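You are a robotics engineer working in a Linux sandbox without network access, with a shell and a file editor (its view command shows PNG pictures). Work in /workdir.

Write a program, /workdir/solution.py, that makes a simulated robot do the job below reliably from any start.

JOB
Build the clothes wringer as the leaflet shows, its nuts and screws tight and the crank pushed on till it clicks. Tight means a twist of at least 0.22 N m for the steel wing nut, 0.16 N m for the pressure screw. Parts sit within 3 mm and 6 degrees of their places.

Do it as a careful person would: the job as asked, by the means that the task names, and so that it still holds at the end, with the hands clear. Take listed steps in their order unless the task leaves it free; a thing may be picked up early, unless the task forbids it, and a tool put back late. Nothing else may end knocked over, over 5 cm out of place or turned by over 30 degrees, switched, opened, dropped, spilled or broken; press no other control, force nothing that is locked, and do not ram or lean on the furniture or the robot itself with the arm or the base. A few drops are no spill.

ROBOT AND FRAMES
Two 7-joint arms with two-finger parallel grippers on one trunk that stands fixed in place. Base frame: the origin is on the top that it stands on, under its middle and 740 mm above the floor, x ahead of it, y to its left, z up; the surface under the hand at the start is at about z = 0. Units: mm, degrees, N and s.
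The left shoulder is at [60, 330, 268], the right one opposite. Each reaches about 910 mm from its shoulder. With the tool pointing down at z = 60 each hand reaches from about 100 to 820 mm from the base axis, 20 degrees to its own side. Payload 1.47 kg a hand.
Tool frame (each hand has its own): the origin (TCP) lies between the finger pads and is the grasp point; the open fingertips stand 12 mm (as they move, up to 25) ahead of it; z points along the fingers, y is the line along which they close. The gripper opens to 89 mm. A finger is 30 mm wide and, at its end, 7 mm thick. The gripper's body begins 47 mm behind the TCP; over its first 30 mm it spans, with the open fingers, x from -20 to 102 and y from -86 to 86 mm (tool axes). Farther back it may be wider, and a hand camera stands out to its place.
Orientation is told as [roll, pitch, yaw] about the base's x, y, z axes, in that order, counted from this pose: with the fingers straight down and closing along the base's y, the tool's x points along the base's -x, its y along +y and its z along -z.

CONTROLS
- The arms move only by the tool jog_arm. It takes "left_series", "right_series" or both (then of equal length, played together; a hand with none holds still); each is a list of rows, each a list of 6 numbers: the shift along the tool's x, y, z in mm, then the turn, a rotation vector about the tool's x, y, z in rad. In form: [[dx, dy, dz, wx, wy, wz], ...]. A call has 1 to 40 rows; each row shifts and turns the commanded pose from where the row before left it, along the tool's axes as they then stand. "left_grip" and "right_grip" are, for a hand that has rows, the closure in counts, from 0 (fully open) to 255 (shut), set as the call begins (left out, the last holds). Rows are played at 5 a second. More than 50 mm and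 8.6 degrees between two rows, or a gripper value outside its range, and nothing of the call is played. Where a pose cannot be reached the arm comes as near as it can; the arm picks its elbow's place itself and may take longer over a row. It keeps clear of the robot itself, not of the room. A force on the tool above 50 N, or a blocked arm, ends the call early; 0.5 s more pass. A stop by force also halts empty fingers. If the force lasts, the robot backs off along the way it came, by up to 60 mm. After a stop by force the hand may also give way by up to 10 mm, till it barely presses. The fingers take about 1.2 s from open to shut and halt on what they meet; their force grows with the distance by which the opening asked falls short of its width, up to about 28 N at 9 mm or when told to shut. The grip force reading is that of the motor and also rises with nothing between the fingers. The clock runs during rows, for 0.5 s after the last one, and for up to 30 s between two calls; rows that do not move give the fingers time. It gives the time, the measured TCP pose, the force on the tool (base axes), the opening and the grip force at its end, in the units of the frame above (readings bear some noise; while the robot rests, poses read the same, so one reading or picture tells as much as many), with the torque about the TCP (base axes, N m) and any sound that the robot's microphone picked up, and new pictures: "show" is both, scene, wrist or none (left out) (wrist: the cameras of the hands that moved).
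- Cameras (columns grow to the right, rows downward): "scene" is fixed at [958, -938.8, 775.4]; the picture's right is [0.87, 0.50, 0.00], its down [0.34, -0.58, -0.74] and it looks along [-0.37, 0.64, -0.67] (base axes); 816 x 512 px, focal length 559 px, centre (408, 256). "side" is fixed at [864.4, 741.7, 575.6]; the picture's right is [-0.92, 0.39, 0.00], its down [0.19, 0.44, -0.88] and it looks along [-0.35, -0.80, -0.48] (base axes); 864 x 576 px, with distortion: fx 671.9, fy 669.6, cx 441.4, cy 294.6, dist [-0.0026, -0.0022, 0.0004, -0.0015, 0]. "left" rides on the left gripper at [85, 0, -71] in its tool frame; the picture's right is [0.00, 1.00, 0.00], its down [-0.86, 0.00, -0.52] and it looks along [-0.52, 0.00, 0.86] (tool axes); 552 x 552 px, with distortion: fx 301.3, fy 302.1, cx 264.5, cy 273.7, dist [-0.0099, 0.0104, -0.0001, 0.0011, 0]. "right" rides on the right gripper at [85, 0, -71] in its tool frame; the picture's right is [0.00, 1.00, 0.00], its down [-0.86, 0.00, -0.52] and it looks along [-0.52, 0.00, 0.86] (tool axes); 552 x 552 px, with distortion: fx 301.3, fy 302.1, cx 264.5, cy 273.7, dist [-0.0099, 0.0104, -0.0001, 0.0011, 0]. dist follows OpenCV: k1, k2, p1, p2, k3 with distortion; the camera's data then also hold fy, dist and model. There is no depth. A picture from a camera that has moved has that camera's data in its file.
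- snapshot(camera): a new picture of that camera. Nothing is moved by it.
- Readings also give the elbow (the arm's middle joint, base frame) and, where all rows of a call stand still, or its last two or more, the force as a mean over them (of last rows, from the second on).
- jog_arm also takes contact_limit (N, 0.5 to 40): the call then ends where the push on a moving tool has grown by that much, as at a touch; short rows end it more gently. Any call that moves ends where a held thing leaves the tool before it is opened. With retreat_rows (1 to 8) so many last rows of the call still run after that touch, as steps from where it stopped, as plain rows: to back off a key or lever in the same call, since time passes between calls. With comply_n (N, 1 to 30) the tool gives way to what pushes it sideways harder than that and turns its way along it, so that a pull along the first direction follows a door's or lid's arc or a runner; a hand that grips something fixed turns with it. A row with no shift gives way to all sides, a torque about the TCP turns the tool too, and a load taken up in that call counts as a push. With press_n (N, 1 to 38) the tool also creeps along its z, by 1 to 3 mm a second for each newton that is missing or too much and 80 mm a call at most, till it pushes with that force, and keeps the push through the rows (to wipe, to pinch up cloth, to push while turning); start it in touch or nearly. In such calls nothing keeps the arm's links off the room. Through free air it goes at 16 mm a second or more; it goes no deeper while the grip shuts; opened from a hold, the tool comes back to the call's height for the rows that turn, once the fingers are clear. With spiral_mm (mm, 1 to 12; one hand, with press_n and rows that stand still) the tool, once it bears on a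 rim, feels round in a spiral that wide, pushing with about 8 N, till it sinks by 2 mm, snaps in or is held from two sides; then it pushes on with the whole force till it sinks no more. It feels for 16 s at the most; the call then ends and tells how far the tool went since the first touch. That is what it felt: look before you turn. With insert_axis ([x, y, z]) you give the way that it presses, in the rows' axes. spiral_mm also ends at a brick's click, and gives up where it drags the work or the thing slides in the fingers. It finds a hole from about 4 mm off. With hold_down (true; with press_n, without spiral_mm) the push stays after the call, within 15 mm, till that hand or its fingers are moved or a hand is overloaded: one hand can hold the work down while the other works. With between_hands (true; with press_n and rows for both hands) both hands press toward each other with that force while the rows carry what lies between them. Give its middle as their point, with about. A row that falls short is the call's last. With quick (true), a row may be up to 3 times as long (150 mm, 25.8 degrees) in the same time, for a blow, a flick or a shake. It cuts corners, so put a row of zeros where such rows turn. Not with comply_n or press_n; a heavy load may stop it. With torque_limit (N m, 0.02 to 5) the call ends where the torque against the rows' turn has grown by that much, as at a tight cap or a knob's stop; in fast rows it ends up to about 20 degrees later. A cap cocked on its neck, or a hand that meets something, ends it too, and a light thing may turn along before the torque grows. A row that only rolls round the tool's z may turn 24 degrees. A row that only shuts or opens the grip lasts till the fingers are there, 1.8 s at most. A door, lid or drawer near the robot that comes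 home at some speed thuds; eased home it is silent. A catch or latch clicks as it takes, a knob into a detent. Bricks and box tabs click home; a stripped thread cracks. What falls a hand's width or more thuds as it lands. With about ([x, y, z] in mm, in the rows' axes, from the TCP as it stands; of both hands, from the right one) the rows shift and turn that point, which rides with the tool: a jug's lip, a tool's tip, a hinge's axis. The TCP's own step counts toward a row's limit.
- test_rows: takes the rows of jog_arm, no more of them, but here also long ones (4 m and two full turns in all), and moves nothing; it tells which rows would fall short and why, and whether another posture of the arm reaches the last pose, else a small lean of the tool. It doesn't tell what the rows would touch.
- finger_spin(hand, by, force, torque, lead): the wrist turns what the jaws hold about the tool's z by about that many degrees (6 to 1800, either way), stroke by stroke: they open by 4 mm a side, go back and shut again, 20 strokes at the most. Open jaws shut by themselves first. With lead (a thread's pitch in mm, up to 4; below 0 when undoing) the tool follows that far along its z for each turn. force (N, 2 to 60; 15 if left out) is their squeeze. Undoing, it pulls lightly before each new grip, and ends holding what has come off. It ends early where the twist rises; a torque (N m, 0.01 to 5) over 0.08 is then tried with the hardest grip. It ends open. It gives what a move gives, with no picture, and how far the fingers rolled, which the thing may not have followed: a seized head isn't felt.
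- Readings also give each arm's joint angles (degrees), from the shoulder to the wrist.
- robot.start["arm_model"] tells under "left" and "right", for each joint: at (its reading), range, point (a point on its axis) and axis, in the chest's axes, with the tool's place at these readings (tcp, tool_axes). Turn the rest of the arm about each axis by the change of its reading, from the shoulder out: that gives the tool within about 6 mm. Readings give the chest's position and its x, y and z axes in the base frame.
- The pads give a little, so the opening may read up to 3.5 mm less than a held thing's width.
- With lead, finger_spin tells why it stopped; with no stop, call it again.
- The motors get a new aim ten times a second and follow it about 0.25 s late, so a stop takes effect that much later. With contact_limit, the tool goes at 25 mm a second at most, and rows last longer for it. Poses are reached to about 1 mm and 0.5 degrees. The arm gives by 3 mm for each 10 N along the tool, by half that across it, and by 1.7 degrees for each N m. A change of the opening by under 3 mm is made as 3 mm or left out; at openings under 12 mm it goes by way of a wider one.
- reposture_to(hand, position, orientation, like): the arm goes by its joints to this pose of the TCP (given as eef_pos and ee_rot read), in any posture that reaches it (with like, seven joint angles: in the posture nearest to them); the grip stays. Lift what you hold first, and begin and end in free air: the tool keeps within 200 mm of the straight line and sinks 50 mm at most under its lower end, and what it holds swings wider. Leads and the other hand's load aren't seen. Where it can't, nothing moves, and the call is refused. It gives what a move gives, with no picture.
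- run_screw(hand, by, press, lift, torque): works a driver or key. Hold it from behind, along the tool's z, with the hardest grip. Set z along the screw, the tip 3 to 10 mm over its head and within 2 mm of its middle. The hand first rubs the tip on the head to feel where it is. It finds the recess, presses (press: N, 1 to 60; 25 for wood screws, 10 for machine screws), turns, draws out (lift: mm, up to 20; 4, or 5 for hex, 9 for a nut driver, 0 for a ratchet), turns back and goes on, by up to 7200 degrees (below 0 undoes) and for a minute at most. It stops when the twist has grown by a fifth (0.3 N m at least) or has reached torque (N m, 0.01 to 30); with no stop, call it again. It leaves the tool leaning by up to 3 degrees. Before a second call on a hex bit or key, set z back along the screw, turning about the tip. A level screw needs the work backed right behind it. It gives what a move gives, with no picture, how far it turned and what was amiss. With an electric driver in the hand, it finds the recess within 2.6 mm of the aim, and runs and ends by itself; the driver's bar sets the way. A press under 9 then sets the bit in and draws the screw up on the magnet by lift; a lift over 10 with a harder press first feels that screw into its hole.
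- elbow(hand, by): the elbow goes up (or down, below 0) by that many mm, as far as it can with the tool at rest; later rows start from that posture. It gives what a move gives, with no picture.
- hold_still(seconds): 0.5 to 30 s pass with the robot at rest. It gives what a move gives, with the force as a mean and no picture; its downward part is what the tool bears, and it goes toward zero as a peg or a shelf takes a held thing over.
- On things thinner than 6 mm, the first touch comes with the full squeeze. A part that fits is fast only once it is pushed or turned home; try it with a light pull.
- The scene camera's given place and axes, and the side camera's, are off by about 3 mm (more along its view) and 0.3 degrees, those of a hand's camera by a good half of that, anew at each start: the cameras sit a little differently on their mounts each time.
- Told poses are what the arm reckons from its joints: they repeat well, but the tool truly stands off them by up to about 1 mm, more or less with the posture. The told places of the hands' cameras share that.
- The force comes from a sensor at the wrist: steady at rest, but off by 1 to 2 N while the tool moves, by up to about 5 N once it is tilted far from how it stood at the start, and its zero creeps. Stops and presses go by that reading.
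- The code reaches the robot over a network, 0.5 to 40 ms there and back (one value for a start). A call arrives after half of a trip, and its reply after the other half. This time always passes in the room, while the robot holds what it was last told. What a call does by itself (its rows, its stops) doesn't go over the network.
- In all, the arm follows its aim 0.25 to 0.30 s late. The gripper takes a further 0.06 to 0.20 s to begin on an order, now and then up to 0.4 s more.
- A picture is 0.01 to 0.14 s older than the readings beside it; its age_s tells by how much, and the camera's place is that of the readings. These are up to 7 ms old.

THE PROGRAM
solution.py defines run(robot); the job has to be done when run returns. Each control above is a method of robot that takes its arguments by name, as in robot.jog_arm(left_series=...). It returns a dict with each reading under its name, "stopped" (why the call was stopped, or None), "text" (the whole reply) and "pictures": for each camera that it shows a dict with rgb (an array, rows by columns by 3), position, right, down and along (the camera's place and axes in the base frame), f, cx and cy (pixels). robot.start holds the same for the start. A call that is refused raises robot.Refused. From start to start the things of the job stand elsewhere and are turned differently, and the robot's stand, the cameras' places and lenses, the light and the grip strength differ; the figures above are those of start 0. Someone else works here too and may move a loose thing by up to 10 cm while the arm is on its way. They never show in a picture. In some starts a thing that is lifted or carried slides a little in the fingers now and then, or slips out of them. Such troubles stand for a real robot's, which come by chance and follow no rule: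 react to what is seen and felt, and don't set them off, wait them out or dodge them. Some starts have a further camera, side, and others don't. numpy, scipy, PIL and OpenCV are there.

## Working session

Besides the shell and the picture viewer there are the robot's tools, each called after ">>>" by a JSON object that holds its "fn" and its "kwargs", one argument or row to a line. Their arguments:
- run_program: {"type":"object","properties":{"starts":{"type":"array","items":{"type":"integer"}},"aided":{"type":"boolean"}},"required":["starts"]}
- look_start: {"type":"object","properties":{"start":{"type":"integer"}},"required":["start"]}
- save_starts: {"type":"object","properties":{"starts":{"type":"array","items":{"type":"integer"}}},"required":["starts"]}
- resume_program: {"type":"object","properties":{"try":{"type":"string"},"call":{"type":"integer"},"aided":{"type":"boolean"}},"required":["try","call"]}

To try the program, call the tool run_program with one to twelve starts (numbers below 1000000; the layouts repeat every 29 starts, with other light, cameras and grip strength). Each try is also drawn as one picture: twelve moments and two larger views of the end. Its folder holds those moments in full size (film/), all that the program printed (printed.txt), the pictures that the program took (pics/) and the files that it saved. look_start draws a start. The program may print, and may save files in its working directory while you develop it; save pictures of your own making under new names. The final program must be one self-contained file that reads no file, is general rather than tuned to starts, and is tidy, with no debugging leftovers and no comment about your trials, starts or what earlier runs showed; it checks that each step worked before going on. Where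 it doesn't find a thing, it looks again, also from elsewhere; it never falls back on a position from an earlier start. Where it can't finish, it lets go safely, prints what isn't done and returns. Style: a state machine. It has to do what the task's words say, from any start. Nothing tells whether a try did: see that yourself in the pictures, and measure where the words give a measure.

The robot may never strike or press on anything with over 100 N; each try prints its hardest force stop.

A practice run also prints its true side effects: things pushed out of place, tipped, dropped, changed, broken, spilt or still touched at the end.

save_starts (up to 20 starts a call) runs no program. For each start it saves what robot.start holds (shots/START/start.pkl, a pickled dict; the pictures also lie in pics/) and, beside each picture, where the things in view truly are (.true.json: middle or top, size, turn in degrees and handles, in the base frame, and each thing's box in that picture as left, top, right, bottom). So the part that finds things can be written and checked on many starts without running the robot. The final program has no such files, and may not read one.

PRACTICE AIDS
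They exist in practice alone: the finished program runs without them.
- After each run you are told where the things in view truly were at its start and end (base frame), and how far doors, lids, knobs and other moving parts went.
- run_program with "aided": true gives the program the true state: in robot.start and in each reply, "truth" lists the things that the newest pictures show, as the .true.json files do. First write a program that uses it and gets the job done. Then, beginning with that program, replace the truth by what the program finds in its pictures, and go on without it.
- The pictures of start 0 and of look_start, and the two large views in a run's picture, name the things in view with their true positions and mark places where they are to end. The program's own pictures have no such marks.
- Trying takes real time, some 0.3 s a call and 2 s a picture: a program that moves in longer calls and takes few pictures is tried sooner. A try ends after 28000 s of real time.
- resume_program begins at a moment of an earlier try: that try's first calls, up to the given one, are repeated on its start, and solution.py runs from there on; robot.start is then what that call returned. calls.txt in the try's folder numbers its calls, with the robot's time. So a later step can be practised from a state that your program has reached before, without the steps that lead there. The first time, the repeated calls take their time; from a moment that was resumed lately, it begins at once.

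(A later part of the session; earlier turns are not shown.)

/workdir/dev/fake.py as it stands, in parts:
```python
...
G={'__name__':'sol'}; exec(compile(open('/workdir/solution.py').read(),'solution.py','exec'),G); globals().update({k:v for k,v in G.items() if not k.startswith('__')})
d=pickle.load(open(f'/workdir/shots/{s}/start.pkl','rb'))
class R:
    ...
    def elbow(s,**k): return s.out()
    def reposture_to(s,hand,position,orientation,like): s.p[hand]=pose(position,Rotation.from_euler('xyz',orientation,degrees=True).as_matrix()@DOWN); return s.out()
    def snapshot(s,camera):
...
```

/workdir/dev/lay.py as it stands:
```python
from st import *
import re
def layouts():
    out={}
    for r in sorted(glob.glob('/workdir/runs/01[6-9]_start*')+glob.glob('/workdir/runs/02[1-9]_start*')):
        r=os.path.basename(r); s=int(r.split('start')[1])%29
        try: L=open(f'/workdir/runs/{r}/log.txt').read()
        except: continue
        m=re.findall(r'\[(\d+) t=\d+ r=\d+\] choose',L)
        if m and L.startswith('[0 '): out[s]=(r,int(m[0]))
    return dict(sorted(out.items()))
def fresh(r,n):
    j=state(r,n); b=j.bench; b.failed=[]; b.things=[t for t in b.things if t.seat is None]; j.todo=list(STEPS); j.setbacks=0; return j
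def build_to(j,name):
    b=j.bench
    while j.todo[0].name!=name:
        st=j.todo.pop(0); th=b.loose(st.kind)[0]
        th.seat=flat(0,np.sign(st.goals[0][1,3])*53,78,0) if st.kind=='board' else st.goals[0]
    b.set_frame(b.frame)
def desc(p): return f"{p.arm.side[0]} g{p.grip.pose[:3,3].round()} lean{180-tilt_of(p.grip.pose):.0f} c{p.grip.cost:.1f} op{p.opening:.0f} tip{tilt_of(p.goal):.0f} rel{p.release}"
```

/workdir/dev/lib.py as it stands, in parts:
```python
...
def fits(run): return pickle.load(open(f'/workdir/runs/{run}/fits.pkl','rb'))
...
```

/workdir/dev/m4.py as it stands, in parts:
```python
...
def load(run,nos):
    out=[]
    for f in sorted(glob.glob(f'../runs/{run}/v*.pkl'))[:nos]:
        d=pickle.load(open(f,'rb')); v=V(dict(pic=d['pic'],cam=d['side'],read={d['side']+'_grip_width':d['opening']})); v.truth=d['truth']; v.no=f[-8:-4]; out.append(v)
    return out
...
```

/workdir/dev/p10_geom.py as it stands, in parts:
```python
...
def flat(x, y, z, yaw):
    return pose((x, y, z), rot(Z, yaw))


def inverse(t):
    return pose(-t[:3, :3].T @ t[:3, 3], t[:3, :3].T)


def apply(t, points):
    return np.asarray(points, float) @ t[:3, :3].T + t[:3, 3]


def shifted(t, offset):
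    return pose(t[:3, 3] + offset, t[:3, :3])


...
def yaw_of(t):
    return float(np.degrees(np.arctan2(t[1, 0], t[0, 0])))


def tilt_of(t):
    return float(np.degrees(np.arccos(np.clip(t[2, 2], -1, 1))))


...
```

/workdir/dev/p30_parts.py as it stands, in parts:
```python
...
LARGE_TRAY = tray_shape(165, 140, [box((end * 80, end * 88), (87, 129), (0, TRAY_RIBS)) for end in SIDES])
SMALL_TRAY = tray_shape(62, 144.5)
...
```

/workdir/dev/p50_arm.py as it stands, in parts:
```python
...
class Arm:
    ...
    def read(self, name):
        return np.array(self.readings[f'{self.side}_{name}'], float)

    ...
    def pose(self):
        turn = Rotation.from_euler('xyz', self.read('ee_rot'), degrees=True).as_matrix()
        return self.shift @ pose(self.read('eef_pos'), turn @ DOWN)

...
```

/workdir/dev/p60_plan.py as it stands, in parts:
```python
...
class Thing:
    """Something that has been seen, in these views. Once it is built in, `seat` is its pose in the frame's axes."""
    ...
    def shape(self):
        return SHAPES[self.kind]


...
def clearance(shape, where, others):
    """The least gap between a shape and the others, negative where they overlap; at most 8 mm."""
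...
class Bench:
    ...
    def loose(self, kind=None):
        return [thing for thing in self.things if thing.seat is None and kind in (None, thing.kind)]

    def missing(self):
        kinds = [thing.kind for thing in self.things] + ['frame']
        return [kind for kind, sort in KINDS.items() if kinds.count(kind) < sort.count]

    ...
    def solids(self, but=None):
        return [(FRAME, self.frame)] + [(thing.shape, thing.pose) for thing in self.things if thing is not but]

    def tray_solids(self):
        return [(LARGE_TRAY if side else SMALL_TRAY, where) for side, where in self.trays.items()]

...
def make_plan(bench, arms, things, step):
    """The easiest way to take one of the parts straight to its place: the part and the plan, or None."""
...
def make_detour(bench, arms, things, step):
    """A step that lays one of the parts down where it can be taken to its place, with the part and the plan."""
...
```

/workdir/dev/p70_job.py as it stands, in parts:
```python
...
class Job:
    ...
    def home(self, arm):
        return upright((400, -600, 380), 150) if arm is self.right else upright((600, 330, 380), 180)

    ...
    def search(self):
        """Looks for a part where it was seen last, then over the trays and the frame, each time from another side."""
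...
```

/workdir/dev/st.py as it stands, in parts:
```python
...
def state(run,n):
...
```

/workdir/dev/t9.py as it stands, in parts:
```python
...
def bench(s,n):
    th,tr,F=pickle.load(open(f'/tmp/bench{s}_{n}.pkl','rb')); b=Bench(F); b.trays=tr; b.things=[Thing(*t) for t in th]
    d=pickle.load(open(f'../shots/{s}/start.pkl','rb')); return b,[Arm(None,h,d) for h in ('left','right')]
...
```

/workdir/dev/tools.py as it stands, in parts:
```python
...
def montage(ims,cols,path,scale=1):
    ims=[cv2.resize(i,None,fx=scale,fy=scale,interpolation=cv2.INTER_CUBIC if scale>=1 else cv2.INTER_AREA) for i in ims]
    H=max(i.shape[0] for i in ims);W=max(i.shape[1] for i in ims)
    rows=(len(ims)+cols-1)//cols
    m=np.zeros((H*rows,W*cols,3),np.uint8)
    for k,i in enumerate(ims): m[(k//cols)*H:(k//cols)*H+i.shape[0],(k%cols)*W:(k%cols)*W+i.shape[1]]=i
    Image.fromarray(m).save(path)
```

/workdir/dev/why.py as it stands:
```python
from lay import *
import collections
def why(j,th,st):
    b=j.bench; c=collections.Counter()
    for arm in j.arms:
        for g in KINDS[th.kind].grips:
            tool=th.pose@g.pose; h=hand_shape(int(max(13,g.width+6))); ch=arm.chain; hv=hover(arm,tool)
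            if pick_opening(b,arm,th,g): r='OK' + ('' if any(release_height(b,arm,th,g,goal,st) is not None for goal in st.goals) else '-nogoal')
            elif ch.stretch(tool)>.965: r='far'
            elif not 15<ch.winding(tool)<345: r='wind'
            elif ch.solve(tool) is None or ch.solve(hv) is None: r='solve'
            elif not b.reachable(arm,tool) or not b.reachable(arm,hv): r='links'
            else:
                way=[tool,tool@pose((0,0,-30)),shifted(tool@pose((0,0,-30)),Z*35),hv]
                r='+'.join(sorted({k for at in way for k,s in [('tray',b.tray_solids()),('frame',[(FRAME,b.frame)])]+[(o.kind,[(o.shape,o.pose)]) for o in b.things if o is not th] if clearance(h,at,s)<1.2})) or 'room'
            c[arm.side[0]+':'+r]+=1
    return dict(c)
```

View /workdir/pics/m.png

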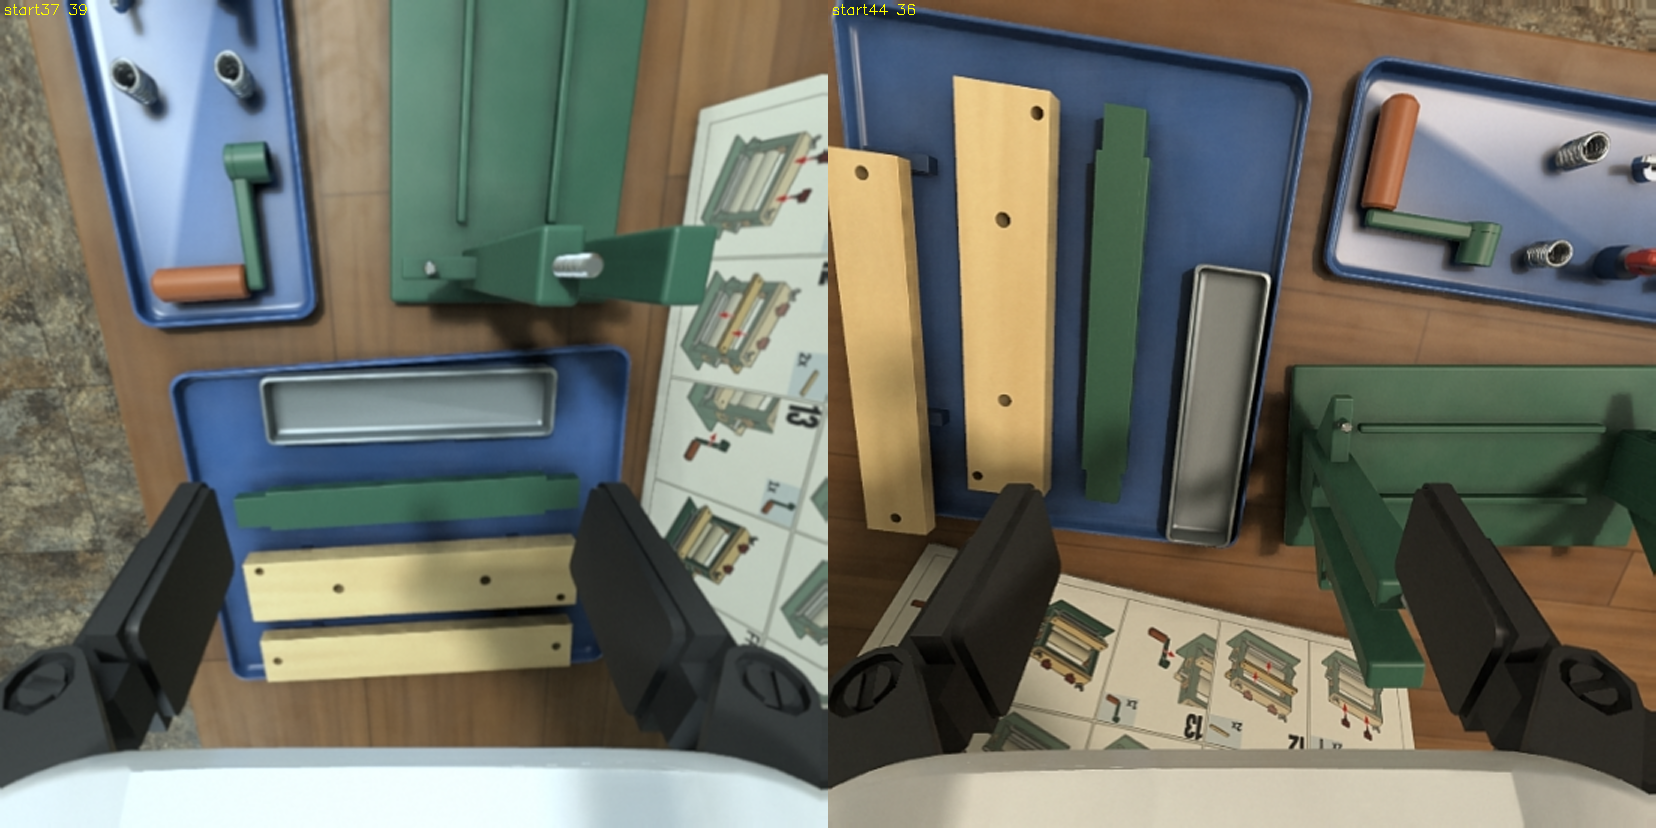

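```bash
cd /workdir/dev; cat > t73.py <<'EOF'
from why import *
for r,n in (('024_start37',39),('024_start44',36)):
    j=state(r,n); b=j.bench
    p=[f for f in fits(r) if f['no']==n and f['kind']=='pan'][-1]['where']
    th=Thing('pan',p); b.things.append(th)
    print(th.pose[:3,3],yaw_of(th.pose),{k:(v[:2,3],yaw_of(v)) for k,v in b.trays.items()}, apply(inverse(b.trays[1]),th.pose[:3,3]))
    print(why(j,th,j.todo[0]))
    t0=time.time(); f=make_plan(b,j.arms,[th],j.todo[0]); print(f and desc(f[1]), time.time()-t0)
    if not f: f=make_detour(b,j.arms,[th],j.todo[0]); print('detour',f and desc(f[2]))
EOF
python t73.py; cat p20_shape.py
```

```text
[513.09 198.87  13.98] -0.49238495311965497 {1: (array([517.89, 304.16]), 1.0230301618576052), 0: (array([637.07, -11.87]), 0.6030911803245543), -1: (array([ 538.13, -328.81]), -175.32862186431888)} [  -6.69 -105.19   13.98]
{'l:solve': 3, 'l:wind': 8, 'l:tray': 7, 'l:links': 1, 'l:room': 15, 'r:tray': 6, 'r:far': 16, 'r:room': 12}
None 0.3163132667541504
detour None
[470.74  -0.93  14.  ] -0.18666483013848378 {1: (array([525.4 , 105.19]), 0.0), 0: (array([ 641.4 , -205.81]), 0.0), -1: (array([ 506.17, -541.53]), -170.6253547668457)} [ -54.67 -106.12   14.  ]
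{'l:frame+tray': 8, 'l:links': 12, 'l:frame': 10, 'l:room': 4, 'r:frame+tray': 12, 'r:frame': 16, 'r:room': 6}
None 0.47475719451904297
detour None
# ---------------------------------------------------------------- solid models

class Prism:
    """A convex outline, drawn in the two axes that follow `axis`, pulled out along it."""

    def __init__(self, outline, axis, low, high, paint=None):
        outline = np.asarray(outline, float)
        side = np.roll(outline, -1, 0) - outline
        if np.sum(outline[:, 0] * side[:, 1] - outline[:, 1] * side[:, 0]) < 0:
            outline = outline[::-1]
            side = np.roll(outline, -1, 0) - outline
        self.along, self.across = np.eye(3)[axis], np.eye(3)[[(axis + 1) % 3, (axis + 2) % 3]]
        self.low, self.high, self.paint = min(low, high), max(low, high), paint
        self.ring = outline @ self.across
        self.walls = unit(np.c_[side[:, 1], -side[:, 0]]) @ self.across
        self.normals = np.vstack([self.walls, -self.along, self.along])
        self.offsets = np.r_[np.sum(self.walls * self.ring, 1), -self.low, self.high]
        self.corners = np.vstack([self.ring + self.along * self.low, self.ring + self.along * self.high])

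    def edges(self, spacing):
        """Rows of a point, the piece of edge that it stands for and the normals of the faces that meet there."""
        count = len(self.ring)
        for i in range(count):
            j = (i + 1) % count
            yield self.line(i, i + count, self.walls[i - 1], self.walls[i], spacing)
            yield self.line(i, j, self.walls[i], -self.along, spacing)
            yield self.line(i + count, j + count, self.walls[i], self.along, spacing)

    def line(self, i, j, first, second, spacing):
        a, b = self.corners[i], self.corners[j]
        length = np.linalg.norm(b - a)
        count = max(1, int(round(length / min(spacing, max(length / 5, 1.5)))))
        points = a + np.outer((np.arange(count) + 0.5) / count, b - a)
        return np.hstack([points, np.tile(np.r_[(b - a) / count, first, second], (count, 1))])

    def outline(self, eye, spacing):
        return np.zeros((0, 12))

    def inner(self):
        """Points well inside, more of them in a larger solid."""
        middle, size = self.corners.mean(0), np.sort(np.ptp(self.corners, axis=0))
        count = int(np.clip(size[1] * size[2] / 120, 2, 40))
        mix = np.random.default_rng(0).dirichlet(np.full(len(self.corners), 1.5 / len(self.corners)), count)
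        return middle + 0.7 * (mix @ self.corners - middle)


class Cylinder(Prism):
    def __init__(self, centre, radius, axis, low, high, paint=None, rims=(True, True)):
        angles = np.arange(16) * np.pi / 8
        super().__init__(np.asarray(centre) + radius * np.c_[np.cos(angles), np.sin(angles)], axis, low, high, paint)
        self.centre, self.radius, self.rims = np.asarray(centre, float) @ self.across, radius, rims

    def edges(self, spacing):
        for height, sign, shown in zip((self.low, self.high), (-1, 1), self.rims):
            if shown:
                yield circle(self.centre + self.along * height, self.radius, self.along * sign, self.across)

    def outline(self, eye, spacing):
        """The two lines along which the round wall turns away from the eye."""
        toward = eye - self.centre - self.along * (eye @ self.along)
        sine = min(self.radius / max(np.linalg.norm(toward), 1e-6), 0.999)
        toward = unit(toward)
        length = self.high - self.low
        count = max(2, int(round(length / min(spacing, max(length / 5, 1.5)))))
        heights = self.low + (np.arange(count) + 0.5) / count * length
        rows = []
        for sign in (-1, 1):
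            out = toward * sine + sign * np.cross(self.along, toward) * np.sqrt(1 - sine ** 2)
            points = self.centre + out * self.radius + np.outer(heights, self.along)
            rows.append(np.hstack([points, np.tile(np.r_[self.along * length / count, out, toward], (count, 1))]))
        return np.vstack(rows)


def circle(centre, radius, normal, across, hole=False):
    count = int(np.clip(radius * 3, 12, 24))
    angles = (np.arange(count) + 0.5) * 2 * np.pi / count
    out = np.c_[np.cos(angles), np.sin(angles)] @ across
    face = np.tile(normal, (count, 1))
    pieces = np.cross(face, out) * 2 * np.pi * radius / count
    return np.hstack([centre + radius * out, pieces, face if hole else out, face])


def box(xs, ys, zs, paint=None):
    return Prism([(xs[0], ys[0]), (xs[1], ys[0]), (xs[1], ys[1]), (xs[0], ys[1])], 2, zs[0], zs[1], paint)


def hole(x, y, z, radius, facing=1):
    return circle(np.array([x, y, z], float), radius, Z * facing, np.eye(3)[:2], hole=True)


def ring_of(paint, radius, z):
    return [(paint, rot(Z, angle) @ (radius, 0, z)) for angle in range(30, 360, 60)]


class Shape:
    """A union of convex solids, with points along its true edges, which may be rounded, and spots of paint."""

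    def __init__(self, solids, marks=(), spacing=8.0, rounding=0.0, spots=()):
        self.solids, self.spacing, self.rounding = solids, spacing, rounding
        self.normals = np.vstack([s.normals for s in self.solids])
        self.offsets = np.concatenate([s.offsets for s in self.solids])
        self.starts = np.cumsum([0] + [len(s.offsets) for s in self.solids[:-1]])
        self.corners = np.vstack([s.corners for s in self.solids])
        self.low, self.high = self.corners.min(0), self.corners.max(0)
        rows = np.vstack([edge for s in solids for edge in s.edges(spacing)])
        self.skin = np.vstack([self.corners, rows[:, :3]] + [s.outline(eye, spacing)[:, :3] for s in solids
                                                            for eye in 1e4 * np.eye(3)])
        filled = sum(self.contains(rows[:, :3] + 0.4 * (a * rows[:, 6:9] + b * rows[:, 9:]), 0.0).astype(int)
                     for a, b in ((1, 1), (1, -1), (-1, 1)))
        concave = filled == 2
        rows[concave, 6:] = np.tile(rows[concave, 6:9], 2)
        self.rows = np.vstack([rows[filled % 2 == 0], *marks])
        painted = [(s.paint, point) for s in solids if s.paint for point in s.inner()] + list(spots)
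        self.paints = np.array([paint for paint, _ in painted])
        self.inner = np.array([point for _, point in painted]).reshape(-1, 3)

    def depth(self, points):
        """How far each point lies outside the shape, by the nearest face plane; negative inside."""
        return np.maximum.reduceat(points @ self.normals.T - self.offsets, self.starts, axis=1).min(1)

    def contains(self, points, margin):
        return self.depth(points) < margin

    def blocks(self, eye, points, margin=-0.25):
        """Whether the shape, grown by the margin, stands between the eye and each point."""
        rate = (points - eye) @ self.normals.T
        room = self.offsets + margin - self.normals @ eye
        cross = room / np.where(np.abs(rate) < 1e-9, 1e-9, rate)
        enter = np.maximum.reduceat(np.where(rate <= -1e-9, cross, 0.0), self.starts, axis=1)
        leave = np.minimum.reduceat(np.where(rate > -1e-9, cross, 1.0), self.starts, axis=1)
        return (enter < np.minimum(leave, 1.0)).any(1)

    def seen(self, eye):
        """Points and tangents of the edges that face an eye given in the shape's own axes."""
        rows = np.vstack([self.rows] + [s.outline(eye, self.spacing) for s in self.solids])
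        points, tangents, first, second = np.split(rows, 4, axis=1)
        sight, middle = unit(eye - points), first + second
        facing = np.c_[np.sum(sight * first, 1), np.sum(sight * second, 1)]
        grazed = unit(np.cross(tangents, sight))
        grazed *= np.sign(np.sum(grazed * middle, 1, keepdims=True))
        inset = np.where(facing.min(1, keepdims=True) > 0.2, unit(middle), grazed)
        inset -= middle / (1 + np.sum(first * second, 1, keepdims=True))
        inset[(np.arange(len(rows)) >= len(self.rows)) | np.all(first == second, 1)] = 0
        shown = facing.max(1) > 0.08
        shown[shown] = ~self.blocks(eye, points[shown])
        return (points + self.rounding * inset)[shown], tangents[shown]
```

```bash
cd /workdir/dev; cat > t74.py <<'EOF'
from why import *
import sys,collections
rng=np.random.default_rng(int(sys.argv[1])); res=collections.defaultdict(collections.Counter); bad=[]; N=int(sys.argv[4]) if len(sys.argv)>4 else 3
names=['drip pan','right bearing','left bearing','plain roller','crank roller','right saddle','left saddle','right spring','left spring','pressure bar','top beam','right wing nut','left wing nut','right pressure screw','near feed board','crank']
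if sys.argv[3]!='all': names=sys.argv[3].split(',')
T=[]
for s,(r,n) in list(layouts().items())[int(sys.argv[1])::int(sys.argv[2])]:
    j=fresh(r,n); b=j.bench
    if b.missing(): continue
    for name in names:
        build_to(j,name); st=j.todo[0]; f=make_plan(b,j.arms,b.loose(st.kind),st); th=f[0] if f else b.loose(st.kind)[0]; home=th.pose
        for mode in ('slide','drop'):
            done=0
            for _ in range(1500):
                a=rng.uniform(0,6.28); d=rng.uniform(40,100) if mode=='slide' else abs(rng.normal(0,9))+2
                xy=home[:2,3]+d*np.array([np.cos(a),np.sin(a)]); yaw=yaw_of(home)+(rng.normal(0,2.5 if st.long else 15) if mode=='drop' else 0)
                p=flat(*xy,home[2,3],yaw) if tilt_of(home)<1 else None
                if p is None: break
                tr=min(b.trays,key=lambda k:np.linalg.norm(b.trays[k][:2,3]-home[:2,3])); sh=LARGE_TRAY if tr else SMALL_TRAY
                if st.kind!='board' and np.any(np.abs(apply(inverse(b.trays[tr])@p,th.shape.corners))[:,:2]>sh.high[:2]-4.5): continue
                if clearance(th.shape,shifted(p,Z*2),b.tray_solids())<0.5 or clearance(th.shape,p,b.solids(th))<(7 if mode=='slide' else 1): continue
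                th.pose=p; t0=time.time()
                k='direct' if make_plan(b,j.arms,[th],st) else 'detour' if make_detour(b,j.arms,[th],st) else 'shove' if 'make_shove' in globals() and make_shove(b,j.arms,[th],st) else 'none'
                T.append(time.time()-t0); res[st.kind,mode][k]+=1; done+=1
                if k=='none': bad.append((s,name,mode,(p-home)[:2,3].round().tolist(),round(yaw-yaw_of(home)),why(j,th,st), r,n,p))
                if done==N: break
            th.pose=home
for k in res: print(k,dict(res[k]))
print('max t',max(T))
for x in bad[:40]: print(x[:6])
pickle.dump(bad,open(f'/tmp/bad{sys.argv[1]}.pkl','wb'))
EOF
(timeout 560 python t74.py 0 4 all 2 > /tmp/o0 2>&1 &  timeout 560 python t74.py 1 4 all 2 > /tmp/o1 2>&1; wait); cat /tmp/o0 /tmp/o1 | cut -c1-230
```

```text
('pan', 'slide') {'direct': 10, 'none': 2}
('pan', 'drop') {'direct': 9, 'none': 3}
('bearing', 'slide') {'direct': 22, 'none': 3, 'detour': 3}
('bearing', 'drop') {'direct': 28}
('plain roller', 'drop') {'direct': 13, 'detour': 1}
('crank roller', 'slide') {'direct': 14}
('crank roller', 'drop') {'direct': 14}
('saddle', 'slide') {'direct': 28}
('saddle', 'drop') {'direct': 28}
('spring', 'slide') {'direct': 24, 'none': 4}
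('spring', 'drop') {'direct': 28}
('bar', 'slide') {'direct': 11, 'none': 1}
('bar', 'drop') {'direct': 11, 'none': 1}
('beam', 'slide') {'direct': 12}
('beam', 'drop') {'direct': 12}
('nut', 'slide') {'detour': 11, 'direct': 17}
('nut', 'drop') {'direct': 28}
('screw', 'slide') {'direct': 14}
('screw', 'drop') {'direct': 14}
('board', 'slide') {'direct': 12, 'detour': 2}
('board', 'drop') {'direct': 14}
('crank', 'slide') {'direct': 12, 'detour': 2}
('crank', 'drop') {'detour': 3, 'direct': 11}
max t 3.708707809448242
(0, 'right bearing', 'slide', [36.0, 19.0], 0, {'l:far': 34, 'r:crank roller': 15, 'r:solve': 7, 'r:bearing+crank roller': 6, 'r:bearing': 6})
(4, 'drip pan', 'drop', [-4.0, -5.0], 0, {'l:tray': 12, 'l:room': 22, 'r:tray': 12, 'r:room': 22})
(4, 'pressure bar', 'drop', [3.0, 10.0], 1, {'l:beam': 36, 'r:beam': 36})
(8, 'right spring', 'slide', [-5.0, -81.0], 0, {'l:room': 2, 'l:screw': 31, 'l:wind': 3, 'r:room': 2, 'r:screw': 31, 'r:wind': 3})
(12, 'right spring', 'slide', [7.0, -75.0], 0, {'l:far': 36, 'r:screw': 31, 'r:room': 2, 'r:wind': 3})
(17, 'drip pan', 'drop', [2.0, -3.0], 1, {'l:tray': 12, 'l:room': 20, 'l:frame': 2, 'r:tray': 12, 'r:room': 20, 'r:frame': 2})
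(17, 'right bearing', 'slide', [-40.0, -19.0], 0, {'l:far': 34, 'r:board+saddle': 10, 'r:board': 18, 'r:saddle': 6})
(17, 'left spring', 'slide', [-14.0, -84.0], 0, {'l:far': 36, 'r:screw': 32, 'r:wind': 3, 'r:frame+screw': 1})
(21, 'drip pan', 'slide', [-42.0, -11.0], 0, {'l:tray': 12, 'l:room': 22, 'r:tray': 12, 'r:room': 22})
(21, 'left spring', 'slide', [10.0, -71.0], 0, {'l:far': 36, 'r:screw': 33, 'r:wind': 3})
(25, 'drip pan', 'slide', [37.0, 21.0], 0, {'l:bar': 34, 'r:bar': 34})
(25, 'drip pan', 'drop', [1.0, -6.0], -1, {'l:links': 6, 'l:tray': 8, 'l:frame+tray': 2, 'l:room': 16, 'l:frame': 2, 'r:frame+tray': 4, 'r:tray': 8, 'r:room': 20, 'r:frame': 2})
(25, 'right bearing', 'slide', [-40.0, 17.0], 0, {'l:far': 34, 'r:crank roller+saddle': 10, 'r:crank roller': 18, 'r:saddle': 6})
(25, 'pressure bar', 'slide', [-25.0, -81.0], 0, {'l:links': 16, 'l:frame+tray': 4, 'l:tray': 12, 'l:room': 4, 'r:frame+tray': 10, 'r:tray': 14, 'r:crank roller+frame+tray': 2, 'r:room': 6, 'r:bearing+crank roller+frame+tray': 2, 
('pan', 'slide') {'none': 8, 'direct': 6}
('pan', 'drop') {'direct': 12, 'none': 2}
('bearing', 'slide') {'none': 1, 'direct': 18, 'detour': 4}
('bearing', 'drop') {'direct': 26, 'detour': 2}
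('plain roller', 'drop') {'direct': 12, 'none': 2}
('crank roller', 'slide') {'direct': 14}
('crank roller', 'drop') {'direct': 14}
('saddle', 'slide') {'direct': 28}
('saddle', 'drop') {'direct': 28}
('spring', 'slide') {'direct': 26, 'none': 2}
('spring', 'drop') {'direct': 28}
('bar', 'slide') {'direct': 14}
('bar', 'drop') {'direct': 14}
('beam', 'slide') {'direct': 14}
('beam', 'drop') {'direct': 13, 'none': 1}
('nut', 'slide') {'direct': 18, 'detour': 10}
('nut', 'drop') {'direct': 28}
('screw', 'slide') {'direct': 14}
('screw', 'drop') {'direct': 14}
('crank', 'slide') {'direct': 11, 'detour': 3}
('crank', 'drop') {'direct': 11, 'detour': 3}
('board', 'slide') {'detour': 3, 'direct': 7}
('board', 'drop') {'direct': 10}
max t 5.965399503707886
(1, 'drip pan', 'slide', [-47.0, -5.0], 0, {'l:tray': 12, 'l:room': 22, 'r:tray': 12, 'r:room': 22})
(1, 'right bearing', 'slide', [36.0, -18.0], 0, {'l:far': 34, 'r:board': 18, 'r:bearing+board': 9, 'r:solve': 1, 'r:bearing': 6})
(5, 'drip pan', 'slide', [-42.0, 17.0], 0, {'l:bar': 34, 'r:bar': 34})
(5, 'drip pan', 'slide', [-43.0, -8.0], 0, {'l:links': 18, 'l:frame+tray': 4, 'l:tray': 2, 'l:frame': 6, 'l:room': 4, 'r:frame+tray': 10, 'r:tray': 2, 'r:frame': 14, 'r:room': 8})
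(5, 'plain roller', 'drop', [-1.0, -19.0], -2, {'l:far': 40, 'r:crank roller': 18, 'r:wind': 20, 'r:solve': 2})
(5, 'plain roller', 'drop', [0.0, -21.0], -1, {'l:far': 40, 'r:crank roller': 18, 'r:wind': 20, 'r:solve': 2})
(9, 'drip pan', 'slide', [49.0, -4.0], 0, {'l:tray': 12, 'l:room': 22, 'r:tray': 12, 'r:room': 22})
(13, 'drip pan', 'slide', [-43.0, 26.0], 0, {'l:bar': 34, 'r:bar': 34})
(13, 'right spring', 'slide', [-10.0, -74.0], 0, {'l:far': 36, 'r:screw': 32, 'r:wind': 3, 'r:frame+screw': 1})
(13, 'top beam', 'drop', [-10.0, 15.0], -2, {'l:board': 12, 'l:wind': 12, 'r:board': 22, 'r:far': 2})
(18, 'drip pan', 'slide', [44.0, -7.0], 0, {'l:links': 8, 'l:tray': 8, 'l:frame+tray': 2, 'l:room': 14, 'l:frame': 2, 'r:frame+tray': 4, 'r:tray': 8, 'r:room': 16, 'r:frame': 6})
(18, 'drip pan', 'drop', [6.0, -7.0], -1, {'l:links': 14, 'l:frame+tray': 4, 'l:tray': 2, 'l:frame': 6, 'l:room': 8, 'r:frame+tray': 10, 'r:tray': 2, 'r:frame': 12, 'r:room': 10})
(18, 'left spring', 'slide', [-8.0, -89.0], 0, {'l:far': 36, 'r:screw': 32, 'r:crank roller+screw': 1, 'r:wind': 3})
(22, 'drip pan', 'drop', [-1.0, -4.0], -2, {'l:frame+tray': 4, 'l:tray': 6, 'l:links': 4, 'l:frame': 6, 'l:room': 14, 'r:frame+tray': 4, 'r:tray': 8, 'r:frame': 6, 'r:room': 16})
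(26, 'drip pan', 'slide', [-39.0, 16.0], 0, {'l:bar': 34, 'r:bar': 34})
(26, 'drip pan', 'slide', [-55.0, -11.0], 0, {'l:frame+tray': 6, 'l:tray': 2, 'l:links': 8, 'l:frame': 10, 'l:room': 8, 'r:frame+tray': 8, 'r:tray': 4, 'r:frame': 12, 'r:room': 10})
```

```bash
cd /workdir/dev; cat > t75.py <<'EOF'
import re,glob,collections
n=0
for f in sorted(glob.glob('/workdir/runs/0[012]*_start*/log.txt')):
    L=open(f).read().split('\n'); st=''; takes=collections.Counter()
    for i,l in enumerate(L):
        m=re.match(r'\[(\d+) t=(\d+).*?\] (\w+): (.*?) (\(|$)',l)
        if m: st=(m.group(1),m.group(3),m.group(4))
        if l.startswith('   #') and 'left the tool' in l: print(f[14:25],st,re.search(r'row \d+',l).group(0),'thud' in l, next((re.sub(r'np.float64','',x)[:110] for x in L[i:i+12] if 'took in' in x),''))
        if l.startswith('Setback') and ('no longer' in l or 'slid' in l): print('      ',f[14:25],st,l[9:])
EOF
python t75.py | cut -c1-200
```

```text
011_start8/ ('136', 'carry', 'top beam') row 1 False 
012_start0/ ('56', 'carry', 'right bearing') row 4 False 
       012_start14 ('26', 'approach', 'near feed board') the board is no longer where it was
       012_start15 ('169', 'try_beside', 'right pressure screw') the right pressure screw has slid in the fingers
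       012_start15 ('192', 'try_beside', 'right pressure screw') the right pressure screw has slid in the fingers
       012_start7/ ('216', 'approach', 'left spring') the spring is no longer where it was
       016_start0/ ('196', 'carry', 'drip pan') the frame is no longer where it was
       016_start0/ ('232', 'approach', 'drip pan') the pan is no longer where it was
       016_start0/ ('807', 'try_beside', 'right pressure screw') the right pressure screw has slid in the fingers
       016_start0/ ('840', 'try_beside', 'right pressure screw') the right pressure screw has slid in the fingers
016_start0/ ('982', 'take', 'near feed board') row 1 False     took in [('board', 1.03, [536.0, 431.0, 19.0])] missing []
       016_start14 ('238', 'approach', 'left spring') the spring is no longer where it was
016_start14 ('638', 'take', 'far feed board') row 2 False     took in [('board', 1.24, [549.0, -653.0, 23.0])] missing []
       016_start2/ ('384', 'try_beside', 'right wing nut') the right wing nut has slid in the fingers
       016_start2/ ('427', 'try_beside', 'right wing nut') the right wing nut has slid in the fingers
016_start2/ ('429', 'recover', 'right wing nut') row 3 False     took in [] missing ['nut']
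016_start23 ('59', 'carry', 'right bearing') row 5 False     took in [('bearing', 1.11, [555.0, -508.0, 14.0])] missing []
       016_start23 ('472', 'try_beside', 'right pressure screw') the right pressure screw has slid in the fingers
016_start23 ('905', 'take', 'near feed board') row 1 False     took in [('board', 1.17, [541.0, 269.0, 23.0])] missing []
016_start23 ('930', 'take', 'near feed board') row 1 False     took in [('board', 1.01, [515.0, -610.0, 23.0])] missing []
016_start23 ('943', 'take', 'near feed board') row 2 False     took in [('board', 1.16, [545.0, 279.0, 23.0])] missing []
016_start23 ('955', 'take', 'near feed board') row 1 False     took in [('board', 1.19, [546.0, 284.0, 23.0])] missing []
016_start23 ('1001', 'take', 'far feed board') row 2 False     took in [('board', 0.94, [520.0, -580.0, 24.0])] missing []
016_start23 ('1013', 'take', 'far feed board') row 2 False     took in [('board', 0.91, [524.0, -601.0, 24.0])] missing []
       016_start26 ('54', 'try_beside', 'drip pan') the drip pan has slid in the fingers
016_start26 ('606', 'take', 'near feed board') row 1 False     took in [('board', 1.1, [479.0, -671.0, 17.0])] missing []
016_start26 ('666', 'take', 'far feed board') row 1 False     took in [('board', 1.15, [530.0, 239.0, 20.0])] missing []
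       016_start3/ ('186', 'approach', 'left saddle') the saddle is no longer where it was
016_start3/ ('691', 'carry', 'far feed board') row 4 False     took in [('board', 1.13, [541.0, -628.0, 20.0])] missing []
016_start3/ ('714', 'take', 'far feed board') row 4 False     took in [('board', 1.14, [541.0, -632.0, 20.0])] missing []
       016_start4/ ('519', 'try_beside', 'left pressure screw') the left pressure screw has slid in the fingers
016_start4/ ('622', 'carry', 'far feed board') row 17 False     took in [('board', 1.19, [528.0, -632.0, 21.0])] missing []
016_start4/ ('639', 'recover', 'far feed board') row 1 False     took in [('board', 1.21, [535.0, -634.0, 21.0])] missing []
016_start5/ ('686', 'take', 'near feed board') row 2 False     took in [('board', 1.16, [522.0, 212.0, 22.0])] missing []
016_start7/ ('59', 'carry', 'right bearing') row 7 False     took in [('bearing', 1.14, [573.0, -453.0, 14.0])] missing []
016_start7/ ('320', 'take', 'right wing nut') row 4 False     took in [('nut', 1.38, [663.0, -217.0, 4.0])] missing []
       016_start9/ ('498', 'try_beside', 'left pressure screw') the left pressure screw has slid in the fingers
       016_start9/ ('549', 'try_beside', 'left pressure screw') the left pressure screw has slid in the fingers
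016_start9/ ('760', 'take', 'near feed board') row 1 False     took in [('board', 1.17, [536.0, 198.0, 22.0])] missing []
       018_start26 ('128', 'carry', 'near feed board') the frame is no longer where it was
       019_start12 ('50', 'approach', 'right bearing') the bearing is no longer where it was
019_start12 ('651', 'take', 'near feed board') row 4 False     took in [('board', 1.19, [530.0, 222.0, 20.0])] missing []
019_start12 ('686', 'take', 'far feed board') row 4 False     took in [('board', 1.05, [467.0, -661.0, 22.0])] missing []
       019_start18 ('71', 'approach', 'left bearing') the bearing is no longer where it was
       019_start19 ('79', 'approach', 'left bearing') the bearing is no longer where it was
       019_start20 ('214', 'try_beside', 'crank roller') the crank roller has slid in the fingers
019_start20 ('745', 'take', 'far feed board') row 4 False     took in [('board', 0.6, [610.0, -617.0, 25.0])] missing []
019_start20 ('748', 'recover', 'far feed board') row 1 False     took in [('board', 0.6, [610.0, -617.0, 25.0])] missing []
       019_start21 ('59', 'try_beside', 'drip pan') the drip pan has slid in the fingers
       019_start24 ('163', 'approach', 'right saddle') the saddle is no longer where it was
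021_start26 ('126', 'take', 'near feed board') row 4 False     took in [('board', 1.19, [527.0, 229.0, 22.0])] missing []
021_start26 ('160', 'carry', 'far feed board') row 4 False     took in [('board', 1.07, [476.0, -662.0, 21.0])] missing []
021_start3/ ('84', 'carry', 'far feed board') row 5 False     took in [('board', 1.13, [543.0, -624.0, 20.0])] missing []
       024_start31 ('244', 'approach', 'left spring') the spring is no longer where it was
       024_start35 ('295', 'try_beside', 'top beam') the top beam has slid in the fingers
024_start37 ('34', 'carry', 'drip pan') row 9 True     took in [('pan', 1.04, [513.0, 199.0, 14.0])] missing []
       024_start37 ('57', 'approach', 'drip pan') the pan is no longer where it was
       024_start44 ('27', 'approach', 'drip pan') the pan is no longer where it was
024_start48 ('266', 'carry', 'top beam') row 4 False     took in [('beam', 0.97, [524.0, 142.0, 22.0])] missing []
024_start48 ('278', 'take', 'top beam') row 4 False     took in [('beam', 1.07, [524.0, 142.0, 22.0])] missing []
024_start48 ('317', 'carry', 'right wing nut') row 1 False     took in [('nut', 1.4, [660.0, -320.0, 4.0])] missing []
024_start48 ('460', 'take', 'right pressure screw') row 4 False     took in [('screw', 1.59, [607.0, -254.0, 4.0])] missing []
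```

View /workdir/start0/pics/000_scene.png

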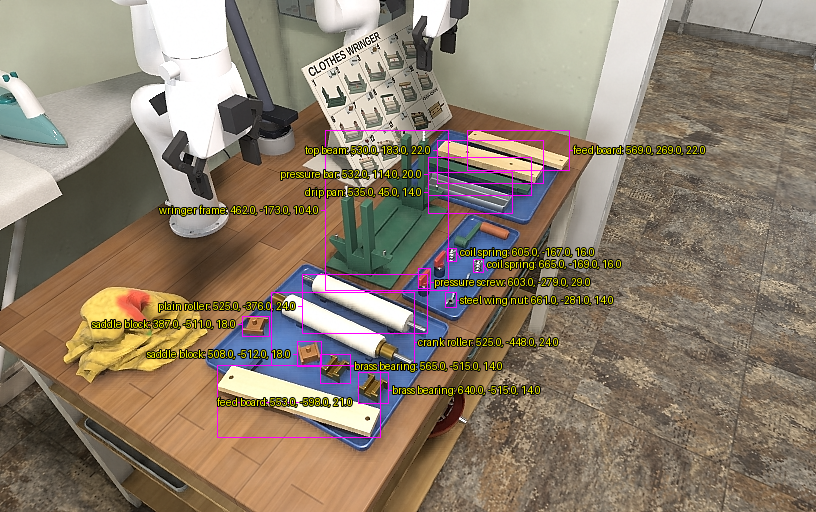

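```bash
cd /workdir/dev; ls ../shots | tr '\n' ' '; cat > t76.py <<'EOF'
from lay import *
ims=[]
for s,(r,n) in layouts().items():
    f=f'/workdir/shots/{s}/start.pkl'
    if not os.path.exists(f): continue
    d=pickle.load(open(f,'rb')); p=d['pictures']['scene']; j=state(r,n); F=j.bench.frame
    R=np.array([p['right'],p['down'],p['along']]); xs=np.arange(-330,60,2.); ys=np.arange(60,-520,-2.)
    G=np.dstack([*np.meshgrid(F[0,3]+xs,F[1,3]+ys),np.zeros((len(ys),len(xs)))])
    L=(G-p['position'])@R.T; uv=(p['f']*L[...,:2]/L[...,2:]+(p['cx'],p['cy'])).astype(np.float32)
    im=cv2.remap(np.asarray(p['rgb']),uv[...,0],uv[...,1],cv2.INTER_LINEAR)
    P=lambda x,y:(int((x+330)/2),int((60-y)/2))
    cv2.rectangle(im,P(-177,-70),P(-123,-330),(255,0,255),1); cv2.putText(im,str(s),(3,14),0,.5,(255,255,0),1); ims.append(im)
montage(ims,10,'/workdir/pics/m.png')
EOF
python t76.py
```

```text
0 1 10 11 12 13 14 15 16 17 18 19 2 20 21 22 23 24 25 26 27 28 29 3 4 5 6 7 8 9 
```

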